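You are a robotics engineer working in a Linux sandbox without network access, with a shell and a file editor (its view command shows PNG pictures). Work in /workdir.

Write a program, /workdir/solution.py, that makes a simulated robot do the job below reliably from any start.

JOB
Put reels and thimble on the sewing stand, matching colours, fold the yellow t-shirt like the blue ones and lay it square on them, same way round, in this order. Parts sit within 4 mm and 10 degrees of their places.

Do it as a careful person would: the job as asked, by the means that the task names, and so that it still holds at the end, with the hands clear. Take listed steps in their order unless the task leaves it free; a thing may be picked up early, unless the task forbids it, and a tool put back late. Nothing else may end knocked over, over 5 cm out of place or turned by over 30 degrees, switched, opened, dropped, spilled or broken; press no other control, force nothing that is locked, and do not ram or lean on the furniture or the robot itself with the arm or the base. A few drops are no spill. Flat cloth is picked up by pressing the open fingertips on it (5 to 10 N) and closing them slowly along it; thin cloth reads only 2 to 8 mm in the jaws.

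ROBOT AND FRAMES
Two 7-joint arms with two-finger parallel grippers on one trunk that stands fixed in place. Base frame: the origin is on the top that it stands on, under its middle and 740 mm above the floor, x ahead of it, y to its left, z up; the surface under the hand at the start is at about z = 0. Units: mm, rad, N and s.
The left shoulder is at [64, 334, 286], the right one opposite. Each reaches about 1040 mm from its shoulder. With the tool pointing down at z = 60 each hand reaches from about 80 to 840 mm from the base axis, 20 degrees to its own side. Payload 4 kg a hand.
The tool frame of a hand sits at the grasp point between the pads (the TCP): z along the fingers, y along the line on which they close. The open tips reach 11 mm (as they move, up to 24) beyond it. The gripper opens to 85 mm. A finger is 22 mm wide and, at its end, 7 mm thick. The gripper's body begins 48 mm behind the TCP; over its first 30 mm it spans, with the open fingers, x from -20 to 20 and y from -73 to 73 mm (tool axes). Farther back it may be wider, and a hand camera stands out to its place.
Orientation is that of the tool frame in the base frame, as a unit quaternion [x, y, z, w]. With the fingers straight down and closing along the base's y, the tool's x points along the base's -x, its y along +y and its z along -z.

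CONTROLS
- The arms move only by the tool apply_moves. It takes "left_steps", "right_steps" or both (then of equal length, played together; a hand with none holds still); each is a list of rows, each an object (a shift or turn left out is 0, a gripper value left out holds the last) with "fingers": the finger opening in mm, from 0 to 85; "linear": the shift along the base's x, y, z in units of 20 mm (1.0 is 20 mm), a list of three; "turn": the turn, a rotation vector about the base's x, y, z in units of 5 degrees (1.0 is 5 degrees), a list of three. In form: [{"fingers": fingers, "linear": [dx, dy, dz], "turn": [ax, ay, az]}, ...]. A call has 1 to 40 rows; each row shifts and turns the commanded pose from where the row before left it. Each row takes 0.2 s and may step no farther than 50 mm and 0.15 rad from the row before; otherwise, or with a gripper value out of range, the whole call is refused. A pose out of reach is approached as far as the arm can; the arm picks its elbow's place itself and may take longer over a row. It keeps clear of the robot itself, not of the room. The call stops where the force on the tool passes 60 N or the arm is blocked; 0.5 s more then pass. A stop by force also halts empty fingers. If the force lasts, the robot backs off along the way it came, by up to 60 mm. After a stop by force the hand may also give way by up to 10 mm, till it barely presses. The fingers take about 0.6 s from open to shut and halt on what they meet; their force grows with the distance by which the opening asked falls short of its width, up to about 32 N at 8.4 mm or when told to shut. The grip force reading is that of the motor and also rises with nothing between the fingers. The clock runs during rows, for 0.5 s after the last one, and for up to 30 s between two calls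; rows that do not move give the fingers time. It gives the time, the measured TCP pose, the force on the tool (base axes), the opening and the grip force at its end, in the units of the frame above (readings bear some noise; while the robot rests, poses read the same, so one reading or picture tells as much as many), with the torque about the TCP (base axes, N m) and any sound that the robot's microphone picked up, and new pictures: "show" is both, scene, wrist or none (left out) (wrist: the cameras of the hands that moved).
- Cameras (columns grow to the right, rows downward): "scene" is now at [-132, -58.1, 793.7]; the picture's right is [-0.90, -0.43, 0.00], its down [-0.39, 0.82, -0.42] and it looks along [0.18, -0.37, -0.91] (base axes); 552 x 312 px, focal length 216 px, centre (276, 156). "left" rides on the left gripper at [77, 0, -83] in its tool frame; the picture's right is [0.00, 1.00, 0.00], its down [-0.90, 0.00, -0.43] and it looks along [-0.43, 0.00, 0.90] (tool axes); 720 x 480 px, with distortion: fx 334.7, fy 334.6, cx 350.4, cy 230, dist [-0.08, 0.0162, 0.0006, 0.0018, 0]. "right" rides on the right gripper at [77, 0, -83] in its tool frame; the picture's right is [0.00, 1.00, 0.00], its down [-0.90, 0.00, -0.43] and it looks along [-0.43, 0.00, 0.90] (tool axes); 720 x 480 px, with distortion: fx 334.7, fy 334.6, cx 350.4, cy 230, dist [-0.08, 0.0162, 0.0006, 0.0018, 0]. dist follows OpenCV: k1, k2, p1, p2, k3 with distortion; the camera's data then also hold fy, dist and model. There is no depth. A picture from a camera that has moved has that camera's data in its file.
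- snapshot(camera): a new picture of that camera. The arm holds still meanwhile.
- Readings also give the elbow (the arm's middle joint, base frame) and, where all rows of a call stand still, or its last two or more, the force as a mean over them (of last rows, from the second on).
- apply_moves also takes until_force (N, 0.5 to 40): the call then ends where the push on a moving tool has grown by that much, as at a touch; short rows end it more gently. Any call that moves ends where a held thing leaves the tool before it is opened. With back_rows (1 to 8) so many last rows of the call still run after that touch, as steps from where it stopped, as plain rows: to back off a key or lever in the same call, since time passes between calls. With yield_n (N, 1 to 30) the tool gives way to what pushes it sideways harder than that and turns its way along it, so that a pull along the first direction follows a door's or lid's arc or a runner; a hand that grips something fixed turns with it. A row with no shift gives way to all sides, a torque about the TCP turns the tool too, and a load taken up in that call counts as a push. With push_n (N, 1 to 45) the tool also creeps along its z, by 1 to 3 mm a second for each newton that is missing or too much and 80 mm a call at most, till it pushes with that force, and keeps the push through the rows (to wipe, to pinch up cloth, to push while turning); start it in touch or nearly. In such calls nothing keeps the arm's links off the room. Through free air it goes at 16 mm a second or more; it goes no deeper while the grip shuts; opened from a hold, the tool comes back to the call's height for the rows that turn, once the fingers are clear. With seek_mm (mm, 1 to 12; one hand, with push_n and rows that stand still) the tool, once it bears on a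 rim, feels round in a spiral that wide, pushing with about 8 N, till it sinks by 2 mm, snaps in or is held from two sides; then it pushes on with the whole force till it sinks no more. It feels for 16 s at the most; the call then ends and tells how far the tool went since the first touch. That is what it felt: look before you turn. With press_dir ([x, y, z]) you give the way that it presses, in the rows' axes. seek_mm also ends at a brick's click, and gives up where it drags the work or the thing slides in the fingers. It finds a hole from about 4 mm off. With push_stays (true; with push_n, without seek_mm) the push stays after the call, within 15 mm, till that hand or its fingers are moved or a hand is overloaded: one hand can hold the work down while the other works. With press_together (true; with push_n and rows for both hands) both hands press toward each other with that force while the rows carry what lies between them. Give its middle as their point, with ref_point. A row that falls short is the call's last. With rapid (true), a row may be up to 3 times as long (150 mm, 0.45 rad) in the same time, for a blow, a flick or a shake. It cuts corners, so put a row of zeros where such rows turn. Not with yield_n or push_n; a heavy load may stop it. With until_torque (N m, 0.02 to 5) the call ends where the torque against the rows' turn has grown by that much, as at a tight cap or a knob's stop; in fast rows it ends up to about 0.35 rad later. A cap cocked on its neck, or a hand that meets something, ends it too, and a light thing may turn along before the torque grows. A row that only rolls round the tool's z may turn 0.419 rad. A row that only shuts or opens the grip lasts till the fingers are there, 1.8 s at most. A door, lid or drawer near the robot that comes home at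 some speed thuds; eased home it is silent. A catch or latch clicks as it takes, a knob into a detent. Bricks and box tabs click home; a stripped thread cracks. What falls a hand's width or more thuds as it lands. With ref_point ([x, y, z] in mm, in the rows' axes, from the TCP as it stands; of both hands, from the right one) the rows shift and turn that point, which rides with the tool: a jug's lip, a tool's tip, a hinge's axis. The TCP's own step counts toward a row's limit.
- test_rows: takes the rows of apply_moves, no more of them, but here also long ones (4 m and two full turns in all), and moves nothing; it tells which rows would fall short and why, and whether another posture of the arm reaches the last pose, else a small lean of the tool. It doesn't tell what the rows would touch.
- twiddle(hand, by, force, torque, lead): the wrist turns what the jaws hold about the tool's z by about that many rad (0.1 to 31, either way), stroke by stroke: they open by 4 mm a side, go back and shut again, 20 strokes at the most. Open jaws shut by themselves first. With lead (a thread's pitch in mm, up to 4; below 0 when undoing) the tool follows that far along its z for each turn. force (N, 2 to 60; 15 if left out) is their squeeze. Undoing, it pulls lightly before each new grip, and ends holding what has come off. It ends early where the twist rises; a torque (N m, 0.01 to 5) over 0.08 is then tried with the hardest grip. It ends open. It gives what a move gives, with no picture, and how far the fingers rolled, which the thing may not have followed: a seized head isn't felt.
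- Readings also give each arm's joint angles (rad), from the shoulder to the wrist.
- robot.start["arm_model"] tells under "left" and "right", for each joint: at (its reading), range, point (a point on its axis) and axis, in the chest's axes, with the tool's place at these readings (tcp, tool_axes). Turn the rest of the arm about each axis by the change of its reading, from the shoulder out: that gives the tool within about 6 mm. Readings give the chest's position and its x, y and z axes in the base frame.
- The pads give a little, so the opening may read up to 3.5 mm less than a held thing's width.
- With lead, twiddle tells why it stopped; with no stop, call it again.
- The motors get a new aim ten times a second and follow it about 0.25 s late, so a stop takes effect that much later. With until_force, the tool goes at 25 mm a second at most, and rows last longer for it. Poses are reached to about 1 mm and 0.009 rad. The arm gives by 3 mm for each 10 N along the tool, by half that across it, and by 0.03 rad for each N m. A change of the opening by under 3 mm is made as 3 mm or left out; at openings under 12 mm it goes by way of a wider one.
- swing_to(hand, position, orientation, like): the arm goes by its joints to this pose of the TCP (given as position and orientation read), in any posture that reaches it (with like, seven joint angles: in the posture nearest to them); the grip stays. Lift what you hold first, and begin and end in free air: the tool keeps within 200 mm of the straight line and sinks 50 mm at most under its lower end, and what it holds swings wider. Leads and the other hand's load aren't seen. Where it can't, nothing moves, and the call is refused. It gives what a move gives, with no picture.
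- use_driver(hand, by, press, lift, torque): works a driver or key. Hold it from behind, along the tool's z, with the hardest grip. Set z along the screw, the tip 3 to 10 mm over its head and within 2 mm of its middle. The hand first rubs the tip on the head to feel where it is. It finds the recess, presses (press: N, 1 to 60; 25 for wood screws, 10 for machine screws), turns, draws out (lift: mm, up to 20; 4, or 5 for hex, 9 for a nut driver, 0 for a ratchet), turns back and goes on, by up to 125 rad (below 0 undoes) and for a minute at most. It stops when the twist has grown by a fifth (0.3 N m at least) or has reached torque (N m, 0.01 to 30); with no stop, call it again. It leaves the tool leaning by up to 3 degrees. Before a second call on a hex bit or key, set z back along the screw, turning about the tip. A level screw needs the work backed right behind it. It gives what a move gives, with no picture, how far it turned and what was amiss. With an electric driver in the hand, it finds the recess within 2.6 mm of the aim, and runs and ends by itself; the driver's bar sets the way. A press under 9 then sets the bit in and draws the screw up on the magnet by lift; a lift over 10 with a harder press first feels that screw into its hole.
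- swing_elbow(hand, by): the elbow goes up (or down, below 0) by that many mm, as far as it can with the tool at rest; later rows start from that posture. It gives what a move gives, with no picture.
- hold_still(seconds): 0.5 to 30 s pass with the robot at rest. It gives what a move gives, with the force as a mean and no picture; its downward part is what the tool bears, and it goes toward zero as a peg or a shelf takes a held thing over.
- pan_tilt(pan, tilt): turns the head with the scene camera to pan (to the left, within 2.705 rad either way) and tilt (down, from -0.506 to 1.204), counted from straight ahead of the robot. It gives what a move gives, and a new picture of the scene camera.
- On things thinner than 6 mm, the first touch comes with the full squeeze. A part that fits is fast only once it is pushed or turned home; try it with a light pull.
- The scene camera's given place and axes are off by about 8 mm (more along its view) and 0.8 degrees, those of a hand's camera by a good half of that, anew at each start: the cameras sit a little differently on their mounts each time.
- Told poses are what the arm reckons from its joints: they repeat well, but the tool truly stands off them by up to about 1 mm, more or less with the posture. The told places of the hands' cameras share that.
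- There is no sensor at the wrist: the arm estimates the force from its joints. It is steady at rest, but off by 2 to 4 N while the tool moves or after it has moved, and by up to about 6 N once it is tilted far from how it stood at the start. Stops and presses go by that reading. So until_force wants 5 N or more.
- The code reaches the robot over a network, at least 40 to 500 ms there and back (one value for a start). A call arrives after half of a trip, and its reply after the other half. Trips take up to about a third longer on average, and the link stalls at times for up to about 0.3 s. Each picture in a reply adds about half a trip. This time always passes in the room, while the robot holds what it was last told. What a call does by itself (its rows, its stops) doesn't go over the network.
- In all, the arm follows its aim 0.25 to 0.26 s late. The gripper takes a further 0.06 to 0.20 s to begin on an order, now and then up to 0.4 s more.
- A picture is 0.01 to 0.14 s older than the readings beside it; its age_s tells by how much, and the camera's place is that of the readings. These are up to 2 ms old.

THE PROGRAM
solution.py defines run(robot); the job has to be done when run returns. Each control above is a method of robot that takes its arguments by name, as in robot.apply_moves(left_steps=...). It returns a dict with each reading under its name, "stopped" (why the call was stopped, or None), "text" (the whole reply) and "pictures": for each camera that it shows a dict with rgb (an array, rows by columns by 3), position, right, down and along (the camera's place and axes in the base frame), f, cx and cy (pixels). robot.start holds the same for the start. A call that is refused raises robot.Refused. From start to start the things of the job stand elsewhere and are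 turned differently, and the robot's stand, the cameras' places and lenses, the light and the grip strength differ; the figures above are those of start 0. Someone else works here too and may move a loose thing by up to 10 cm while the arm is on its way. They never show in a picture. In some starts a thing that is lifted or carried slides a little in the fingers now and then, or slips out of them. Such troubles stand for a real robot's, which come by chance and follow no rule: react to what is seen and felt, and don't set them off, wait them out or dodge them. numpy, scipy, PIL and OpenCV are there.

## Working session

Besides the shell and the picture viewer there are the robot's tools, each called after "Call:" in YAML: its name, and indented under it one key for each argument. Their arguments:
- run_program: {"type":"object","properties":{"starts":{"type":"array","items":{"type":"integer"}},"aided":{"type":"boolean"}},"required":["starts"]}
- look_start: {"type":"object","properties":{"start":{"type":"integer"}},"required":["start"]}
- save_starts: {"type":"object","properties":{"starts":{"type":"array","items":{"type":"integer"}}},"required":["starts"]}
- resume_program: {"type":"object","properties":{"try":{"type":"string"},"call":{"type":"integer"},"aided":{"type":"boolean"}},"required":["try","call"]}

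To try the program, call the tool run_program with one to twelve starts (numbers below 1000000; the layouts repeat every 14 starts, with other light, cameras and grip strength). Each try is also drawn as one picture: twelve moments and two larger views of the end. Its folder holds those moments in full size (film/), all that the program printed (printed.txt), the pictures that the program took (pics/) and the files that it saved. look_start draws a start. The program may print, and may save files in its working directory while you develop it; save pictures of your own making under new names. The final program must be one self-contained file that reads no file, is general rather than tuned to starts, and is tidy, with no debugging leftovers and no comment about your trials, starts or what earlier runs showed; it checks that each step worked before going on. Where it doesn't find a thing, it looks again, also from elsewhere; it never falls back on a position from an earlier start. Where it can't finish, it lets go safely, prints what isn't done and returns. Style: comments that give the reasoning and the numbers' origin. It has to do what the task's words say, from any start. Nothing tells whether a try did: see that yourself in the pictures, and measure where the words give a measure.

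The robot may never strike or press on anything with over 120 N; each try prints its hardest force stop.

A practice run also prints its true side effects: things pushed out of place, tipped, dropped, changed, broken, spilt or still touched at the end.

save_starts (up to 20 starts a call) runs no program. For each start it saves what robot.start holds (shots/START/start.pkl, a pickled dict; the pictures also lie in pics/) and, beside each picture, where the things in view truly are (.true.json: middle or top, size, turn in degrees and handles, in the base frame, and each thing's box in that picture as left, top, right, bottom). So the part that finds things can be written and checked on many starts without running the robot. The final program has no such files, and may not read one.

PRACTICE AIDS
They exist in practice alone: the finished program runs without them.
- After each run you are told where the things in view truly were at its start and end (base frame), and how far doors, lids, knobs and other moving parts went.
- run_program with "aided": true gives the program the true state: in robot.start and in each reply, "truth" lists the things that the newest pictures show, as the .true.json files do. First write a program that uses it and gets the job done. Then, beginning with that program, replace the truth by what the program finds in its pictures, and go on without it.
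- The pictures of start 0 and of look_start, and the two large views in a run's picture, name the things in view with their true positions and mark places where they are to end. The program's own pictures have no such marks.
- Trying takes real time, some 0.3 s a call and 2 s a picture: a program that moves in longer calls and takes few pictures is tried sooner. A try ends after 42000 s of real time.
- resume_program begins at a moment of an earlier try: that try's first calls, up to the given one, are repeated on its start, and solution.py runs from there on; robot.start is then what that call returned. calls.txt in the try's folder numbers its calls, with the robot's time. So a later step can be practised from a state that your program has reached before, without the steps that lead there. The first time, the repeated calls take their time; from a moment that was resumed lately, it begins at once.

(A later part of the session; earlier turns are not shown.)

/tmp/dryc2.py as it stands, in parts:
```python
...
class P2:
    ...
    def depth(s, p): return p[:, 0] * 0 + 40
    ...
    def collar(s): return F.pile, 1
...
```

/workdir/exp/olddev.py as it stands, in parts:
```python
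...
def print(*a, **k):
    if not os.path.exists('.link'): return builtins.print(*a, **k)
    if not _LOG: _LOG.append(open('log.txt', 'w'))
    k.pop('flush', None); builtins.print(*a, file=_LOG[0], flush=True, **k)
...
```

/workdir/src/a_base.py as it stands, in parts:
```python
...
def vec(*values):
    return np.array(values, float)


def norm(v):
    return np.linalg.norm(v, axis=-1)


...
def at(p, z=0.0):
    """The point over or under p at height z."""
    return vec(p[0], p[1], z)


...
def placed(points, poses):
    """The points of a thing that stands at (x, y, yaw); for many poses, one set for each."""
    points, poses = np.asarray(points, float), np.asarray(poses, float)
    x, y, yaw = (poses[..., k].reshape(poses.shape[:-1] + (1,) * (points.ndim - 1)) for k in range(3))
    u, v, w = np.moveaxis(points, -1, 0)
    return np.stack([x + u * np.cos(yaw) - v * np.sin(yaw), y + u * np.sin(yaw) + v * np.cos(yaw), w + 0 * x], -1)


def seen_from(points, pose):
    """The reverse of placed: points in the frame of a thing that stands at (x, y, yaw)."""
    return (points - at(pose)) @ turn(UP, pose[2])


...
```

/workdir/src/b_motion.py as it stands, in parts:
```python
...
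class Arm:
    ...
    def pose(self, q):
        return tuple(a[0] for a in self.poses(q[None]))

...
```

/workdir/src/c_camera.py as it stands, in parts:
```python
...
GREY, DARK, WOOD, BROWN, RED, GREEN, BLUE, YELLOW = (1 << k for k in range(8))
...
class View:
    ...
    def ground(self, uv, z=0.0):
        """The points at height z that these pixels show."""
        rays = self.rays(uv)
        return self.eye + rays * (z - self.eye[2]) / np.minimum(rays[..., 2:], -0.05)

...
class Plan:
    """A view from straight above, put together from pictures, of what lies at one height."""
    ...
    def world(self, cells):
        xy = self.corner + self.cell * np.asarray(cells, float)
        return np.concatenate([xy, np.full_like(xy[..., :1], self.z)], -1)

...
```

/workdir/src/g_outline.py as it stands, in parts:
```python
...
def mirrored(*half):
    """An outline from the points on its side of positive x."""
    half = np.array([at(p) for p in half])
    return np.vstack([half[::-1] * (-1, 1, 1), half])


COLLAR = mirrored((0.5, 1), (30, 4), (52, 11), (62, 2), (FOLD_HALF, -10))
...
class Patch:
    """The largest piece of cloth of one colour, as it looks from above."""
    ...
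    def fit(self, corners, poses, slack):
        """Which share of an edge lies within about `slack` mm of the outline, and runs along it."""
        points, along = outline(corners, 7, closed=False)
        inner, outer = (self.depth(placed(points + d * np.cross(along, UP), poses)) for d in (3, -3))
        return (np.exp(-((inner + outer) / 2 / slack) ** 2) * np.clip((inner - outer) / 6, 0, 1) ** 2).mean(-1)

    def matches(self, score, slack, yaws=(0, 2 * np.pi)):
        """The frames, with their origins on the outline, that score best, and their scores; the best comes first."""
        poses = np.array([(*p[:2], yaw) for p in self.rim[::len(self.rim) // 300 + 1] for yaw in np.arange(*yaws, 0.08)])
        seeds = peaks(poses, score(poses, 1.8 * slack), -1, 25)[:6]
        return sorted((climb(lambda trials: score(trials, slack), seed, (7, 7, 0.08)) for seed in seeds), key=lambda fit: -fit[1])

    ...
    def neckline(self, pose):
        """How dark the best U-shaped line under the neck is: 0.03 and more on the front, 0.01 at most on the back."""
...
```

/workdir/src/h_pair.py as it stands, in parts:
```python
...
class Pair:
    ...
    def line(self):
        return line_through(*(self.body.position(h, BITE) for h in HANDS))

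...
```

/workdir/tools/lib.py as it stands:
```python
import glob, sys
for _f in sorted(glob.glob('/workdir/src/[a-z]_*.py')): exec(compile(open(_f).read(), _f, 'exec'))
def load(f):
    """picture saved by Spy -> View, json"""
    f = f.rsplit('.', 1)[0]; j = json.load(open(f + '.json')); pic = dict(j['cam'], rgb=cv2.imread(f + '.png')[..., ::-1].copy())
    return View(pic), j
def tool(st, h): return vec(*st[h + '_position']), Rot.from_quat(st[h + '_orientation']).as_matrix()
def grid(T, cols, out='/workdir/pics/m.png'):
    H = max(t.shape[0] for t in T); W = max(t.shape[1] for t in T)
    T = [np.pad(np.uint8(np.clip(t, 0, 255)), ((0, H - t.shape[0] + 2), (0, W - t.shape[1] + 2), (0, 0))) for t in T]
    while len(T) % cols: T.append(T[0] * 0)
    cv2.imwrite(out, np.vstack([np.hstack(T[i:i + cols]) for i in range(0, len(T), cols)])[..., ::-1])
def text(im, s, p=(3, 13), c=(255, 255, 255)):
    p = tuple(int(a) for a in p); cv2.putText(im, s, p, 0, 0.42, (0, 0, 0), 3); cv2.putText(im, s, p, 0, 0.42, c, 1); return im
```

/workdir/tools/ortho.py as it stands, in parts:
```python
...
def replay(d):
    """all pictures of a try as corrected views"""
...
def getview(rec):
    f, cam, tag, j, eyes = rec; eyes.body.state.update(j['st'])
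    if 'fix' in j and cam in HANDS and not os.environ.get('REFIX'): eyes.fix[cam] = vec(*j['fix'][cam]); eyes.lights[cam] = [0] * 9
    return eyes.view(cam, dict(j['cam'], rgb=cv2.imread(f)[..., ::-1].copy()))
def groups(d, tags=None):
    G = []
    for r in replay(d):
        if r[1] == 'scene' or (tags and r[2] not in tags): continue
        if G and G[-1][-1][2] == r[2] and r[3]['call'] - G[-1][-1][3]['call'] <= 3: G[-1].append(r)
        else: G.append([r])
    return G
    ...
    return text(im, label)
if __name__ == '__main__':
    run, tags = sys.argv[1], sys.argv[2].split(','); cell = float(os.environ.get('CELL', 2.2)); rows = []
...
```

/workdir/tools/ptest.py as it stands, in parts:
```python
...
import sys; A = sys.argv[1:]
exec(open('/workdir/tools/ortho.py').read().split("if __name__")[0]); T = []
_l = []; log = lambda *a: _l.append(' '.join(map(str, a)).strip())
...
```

View /workdir/pics/m.png

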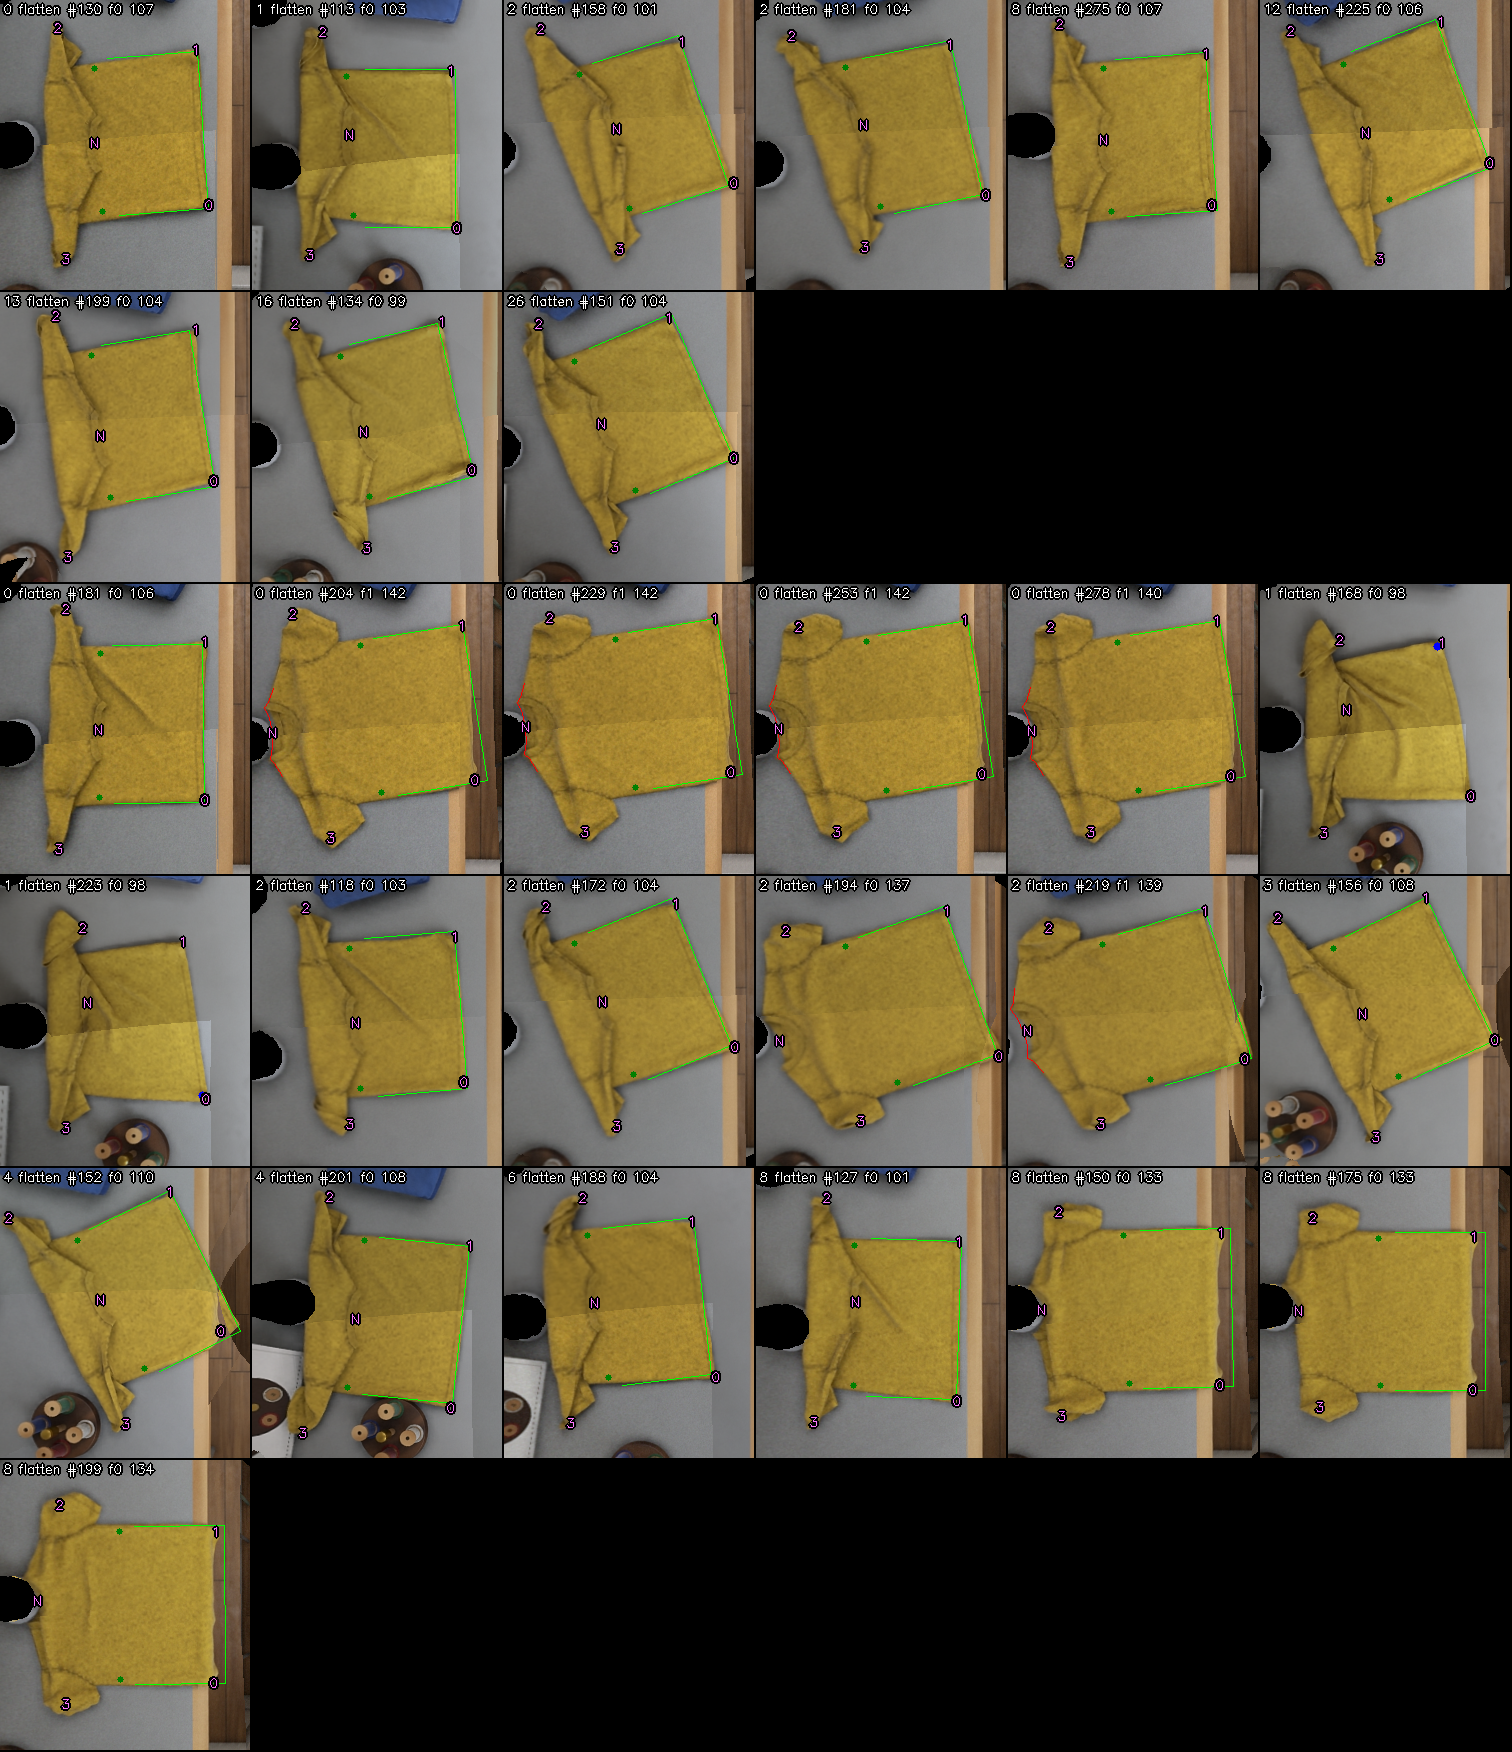

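```bash
cd /workdir && cp -r src old/src_020 && cat > tools/pcache.py <<'EOF'
"""pcache.py runs... : cache the looks"""
import sys; A = sys.argv[1:]
exec(open('/workdir/tools/ortho.py').read().split("if __name__")[0])
for run in A:
    out = []
    for d in sorted(glob.glob(f'/workdir/runs/{run}_start*'), key=lambda d: int(d.split('start')[1])):
        for g in groups(d, ['spread', 'flatten', 'halve', 'after', 'drape']):
            V = [getview(r) for r in g[:2]]
            try: p = Patch(V, np.mean([v.ground(vec(350, 200)) for v in V], 0), YELLOW)
            except Trouble: continue
            t = g[-1][3]['truth'].get('yellow t-shirt')
            out.append(dict(name=f"{run[1:]}/{d.split('start')[1]} {g[0][2][:2]} #{g[0][3]['call']}", recs=[r[:4] for r in g[:2]], rim=p.rim, depths=p.depths, corner=p.plan.corner, area=p.area, truth=np.array(t['own_corners'] + [t['neck']]), brink=g[0][3].get('brink', 1e9)))
    pickle.dump(out, open(f'/tmp/looks{run}.pkl', 'wb')); print(run, len(out))
EOF
cat > tools/plib.py <<'EOF'
exec(open('/workdir/tools/ortho.py').read().split("if __name__")[0])
_eyes = []
def load(*runs): return sum((pickle.load(open(f'/tmp/looks{r}.pkl', 'rb')) for r in runs), [])
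def patch_of(L, views=True):
    p = Patch.__new__(Patch); p.rim, p.depths, p.area = L['rim'], L['depths'], L['area']; p.middle = (p.rim.min(0) + p.rim.max(0)) / 2
    p.plan = Plan.__new__(Plan); p.plan.cell, p.plan.z, p.plan.corner = 2.0, 4.0, L['corner']; p.plan.points = p.plan.world(np.mgrid[:400, :400].T)
    if views:
        if not _eyes: _eyes.append(replay(os.path.dirname(L['recs'][0][0]))[0][4])
        p.views = [getview((*r, _eyes[0])) for r in L['recs']]
    return p
EOF
(python3 tools/pcache.py 019 & python3 tools/pcache.py 020; wait)
cat > /tmp/t.py <<'EOF'
exec(open('/workdir/tools/plib.py').read()); log = lambda *a: None
Patch.neckline = lambda s, p: 0
im = np.zeros((1000, 1300), np.float32); n = 0
for L in load('019', '020'):
    if ' sp ' not in L['name']: continue
    p = patch_of(L, False); pose, f = p.collar()
    if f and norm(at(pose) - at(L['truth'][4])) < 15 and np.sin(pose[2]) < 0:
        T = seen_from(L['truth'], pose); free = 2 + np.argmax(L['truth'][2:4, 0]); sd = np.sign(T[free, 0])
        r = seen_from(p.rim, pose) * (sd, 1, 1); a = np.zeros_like(im); cv2.polylines(a, [np.int32(r[:, :2] * (2, -2) + (650, 100))], True, 1, 2); im += a; n += 1
out = cv2.cvtColor(np.uint8(255 - np.clip(im * 22, 0, 255)), cv2.COLOR_GRAY2BGR)
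for x in range(-300, 301, 50): cv2.line(out, (650 + 2 * x, 0), (650 + 2 * x, 999), (255, 180, 120)); cv2.putText(out, str(x), (652 + 2 * x, 15), 0, .45, (0, 0, 200))
for y in range(0, 450, 50): cv2.line(out, (0, 100 + 2 * y), (1299, 100 + 2 * y), (255, 180, 120)); cv2.putText(out, str(-y), (2, 98 + 2 * y), 0, .45, (0, 0, 200))
cv2.imwrite('/workdir/pics/m.png', out); print(n)
EOF
time python3 /tmp/t.py
```

```text
020 78
019 98
47
real	2m15.493s
user	2m15.625s
sys	0m0.289s
```

View /workdir/pics/m.png

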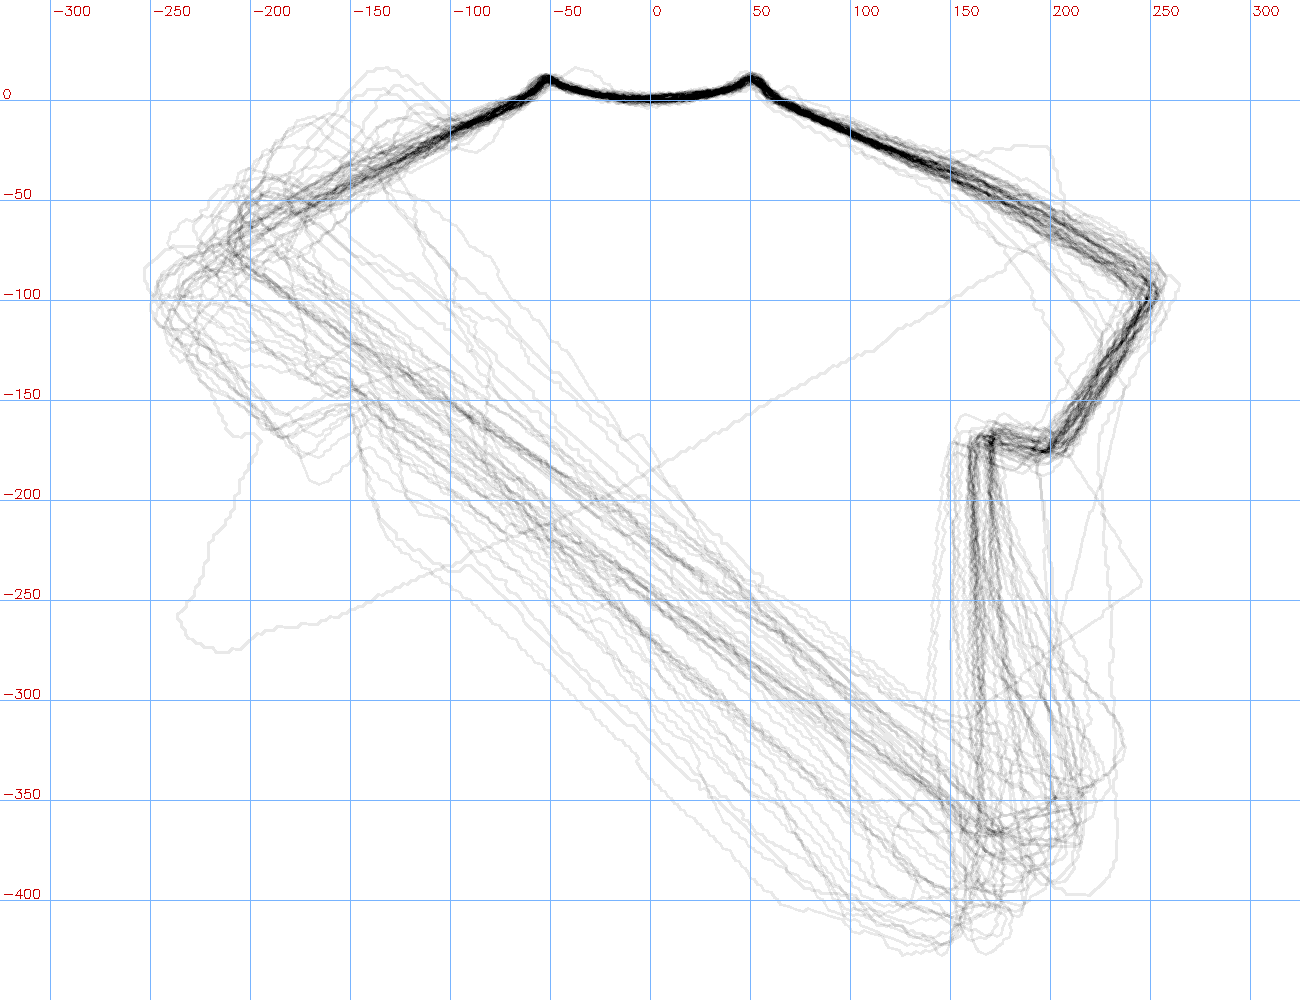

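```bash
cd /workdir && cat > /tmp/t.py <<'EOF'
import sys; RUN = sys.argv[1]
exec(open('/workdir/tools/plib.py').read()); log = lambda *a: None
SLEEVE = np.array([at(p) for p in ((89, -10), (150, -37), (252, -96), (202, -176), (165, -169), (167, -240))])
res = []
for L in load(RUN):
    if L['area'] < 55000: continue
    p = patch_of(L); t0 = time.time()
    def parts(poses, slack):
        horns = (p.depth(placed(mirrored((51, 5)), poses)).min(-1) - p.depth(placed(mirrored((15, 5), (69, 5)), poses)).max(-1))
        wings = [np.cbrt(np.prod([p.fit((part * (s, 1, 1))[::s], poses, 2.2 * slack) for part in (SLEEVE[:3], SLEEVE[2:4], SLEEVE[3:])], 0)) for s in (1, -1)]
        return p.fit(COLLAR, poses, slack) + 0.05 * np.clip(horns, -2, 6), np.max(wings, 0)
    fits = p.matches(lambda *a: sum(parts(*a)), 4); dt = time.time() - t0
    pose, v = fits[0]; c, w = parts(pose[None], 4); e = seen_from(at(L['truth'][4]), pose)
    res.append((v, L['name'], round(c[0], 2), round(w[0], 2), round(p.neckline(pose), 3), np.int_(e[:2]).tolist(), 'neck depth', int(p.depth(L['truth'][4:])[0]), int(np.sign(seen_from(L['truth'], pose)[2, 0])), round(dt, 1)))
pickle.dump(res, open(f'/tmp/res{RUN}.pkl', 'wb'))
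EOF
time (python3 /tmp/t.py 019 & python3 /tmp/t.py 020; wait); python3 - <<'EOF'
import pickle, numpy as np
R = sorted(pickle.load(open('/tmp/res019.pkl','rb')) + pickle.load(open('/tmp/res020.pkl','rb')), reverse=True)
for r in R:
    ok = np.hypot(*r[5]) < 25
    if (ok and r[0] < 1.45 and ' sp ' in r[1]) or (ok and r[0] < 1.0) or (not ok and (r[0] > 0.8 or r[7] < 12)) or (ok and (r[4] > .025) != (r[8] > 0)): print('OK ' if ok else 'BAD', round(r[0], 2), *r[1:])
print(len(R), sum(np.hypot(*r[5]) < 25 for r in R))
print('front', sorted(r[4] for r in R if np.hypot(*r[5]) < 25 and r[8] > 0)[:12]); print('back', sorted(r[4] for r in R if np.hypot(*r[5]) < 25 and r[8] < 0)[-8:])
EOF
```

```text
OK  1.83 19/8 sp #93 1.06 0.77 0.018 [-5, -2] neck depth 2 1 1.5
OK  1.72 20/16 sp #246 0.94 0.78 0.013 [1, -1] neck depth 1 1 1.6
OK  1.41 19/10 sp #158 1.07 0.35 0.004 [-3, 0] neck depth 0 -1 1.4
OK  1.38 20/9 sp #179 0.66 0.72 -0.004 [3, 0] neck depth 0 1 1.4
OK  1.37 19/1 sp #153 1.07 0.3 -0.01 [0, 0] neck depth 2 -1 1.4
OK  1.35 19/10 sp #244 1.02 0.33 0.002 [-4, 1] neck depth -1 -1 1.6
OK  1.34 20/12 sp #213 0.83 0.51 0.002 [-9, 3] neck depth -3 -1 1.8
OK  1.32 20/0 sp #99 1.01 0.3 0.042 [1, 0] neck depth 0 1 1.6
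OK  1.28 19/4 sp #188 0.89 0.39 -0.004 [-1, 2] neck depth -2 -1 2.0
BAD 1.24 20/12 ha #195 1.05 0.19 -0.001 [-93, -17] neck depth 1 1 1.9
OK  1.22 20/3 sp #193 0.63 0.59 -0.008 [-4, 3] neck depth 0 -1 1.5
OK  1.13 20/15 sp #99 0.73 0.4 -0.004 [2, 3] neck depth 1 -1 1.4
OK  1.11 19/0 fl #204 0.37 0.74 0.02 [12, 0] neck depth -6 1 1.8
OK  1.1 20/16 sp #286 0.54 0.56 -0.011 [0, 5] neck depth -1 -1 1.5
OK  1.09 19/4 sp #91 0.36 0.73 0.034 [0, -1] neck depth 0 1 2.1
OK  1.04 20/3 sp #111 0.27 0.77 -0.007 [6, 1] neck depth 1 -1 1.7
BAD 1.02 20/6 ha #119 1.02 0.0 -0.004 [105, -12] neck depth -3 1 1.6
OK  1.0 20/13 sp #116 0.33 0.68 -0.004 [-10, 1] neck depth 0 -1 1.6
OK  0.97 19/0 ha #191 0.93 0.05 0.046 [1, 1] neck depth 0 1 1.7
OK  0.97 19/5 ha #186 0.97 0.01 0.045 [-1, 1] neck depth 0 1 1.5
OK  0.95 19/4 sp #139 0.79 0.16 0.0 [4, -2] neck depth 1 -1 1.4
OK  0.94 19/2 ha #207 0.9 0.04 0.04 [0, 0] neck depth 0 1 1.6
OK  0.91 19/11 sp #173 0.91 0.0 0.012 [0, 1] neck depth -3 1 1.9
OK  0.9 20/12 sp #159 0.73 0.17 -0.001 [-6, -9] neck depth -1 1 1.5
OK  0.89 19/8 ha #138 0.89 0.0 0.049 [3, 10] neck depth -10 1 1.5
OK  0.88 20/9 sp #146 0.44 0.45 0.013 [2, 2] neck depth 0 1 1.9
OK  0.88 20/2 sp #99 0.87 0.01 -0.012 [-4, 1] neck depth -3 1 2.1
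BAD 0.86 19/4 fl #152 0.59 0.27 0.002 [-22, -229] neck depth 94 -1 1.8
BAD 0.86 20/16 sp #199 0.86 0.0 0.011 [20, -21] neck depth 25 -1 1.8
OK  0.81 20/8 sp #125 0.81 0.0 -0.003 [9, 1] neck depth 2 -1 2.1
OK  0.79 19/2 fl #219 0.71 0.08 0.03 [0, -4] neck depth -4 1 1.8
BAD 0.79 20/9 sp #123 0.79 0.0 -0.007 [67, -220] neck depth 2 1 1.9
BAD 0.76 19/2 fl #194 0.21 0.55 0.0 [31, -2] neck depth -3 1 2.0
BAD 0.76 19/8 fl #150 0.15 0.6 -0.009 [-33, -16] neck depth -9 1 1.7
BAD 0.75 19/8 fl #199 0.12 0.63 -0.01 [-28, -17] neck depth -6 1 1.7
BAD 0.75 19/8 ha #213 0.29 0.46 -0.005 [34, 0] neck depth -8 1 1.6
BAD 0.74 19/8 fl #175 0.74 0.0 0.001 [-93, -340] neck depth 0 -1 1.8
BAD 0.73 20/12 sp #139 0.72 0.01 -0.008 [278, -122] neck depth -7 1 1.9
BAD 0.69 20/26 sp #118 0.68 0.0 0.001 [-99, -16] neck depth 11 -1 2.0
BAD 0.67 19/9 sp #112 0.67 0.0 0.004 [94, -13] neck depth 10 -1 1.8
BAD 0.66 19/7 sp #171 0.39 0.28 0.013 [175, -43] neck depth 0 -1 1.7
OK  0.66 19/6 sp #119 0.17 0.49 0.017 [-17, -16] neck depth -2 1 1.9
BAD 0.62 20/3 sp #176 0.29 0.33 -0.003 [-238, -78] neck depth 9 -1 2.1
BAD 0.58 20/13 sp #133 0.35 0.24 0.003 [174, -55] neck depth 3 -1 1.9
BAD 0.58 20/3 sp #128 0.58 0.0 0.0 [37, 4] neck depth 1 -1 2.1
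BAD 0.55 19/7 sp #149 0.51 0.04 -0.002 [88, -5] neck depth 1 -1 1.5
163 93
front [np.float32(-0.012), np.float32(-0.004), np.float32(-0.001), np.float32(0.012), np.float32(0.013), np.float32(0.013), np.float32(0.017), np.float32(0.018), np.float32(0.02), np.float32(0.03), np.float32(0.034), np.float32(0.035)]
back [np.float32(0.003), np.float32(0.004), np.float32(0.004), np.float32(0.004), np.float32(0.004), np.float32(0.004), np.float32(0.004), np.float32(0.004)]
real	2m47.021s
user	5m2.193s
sys	0m0.811s
```

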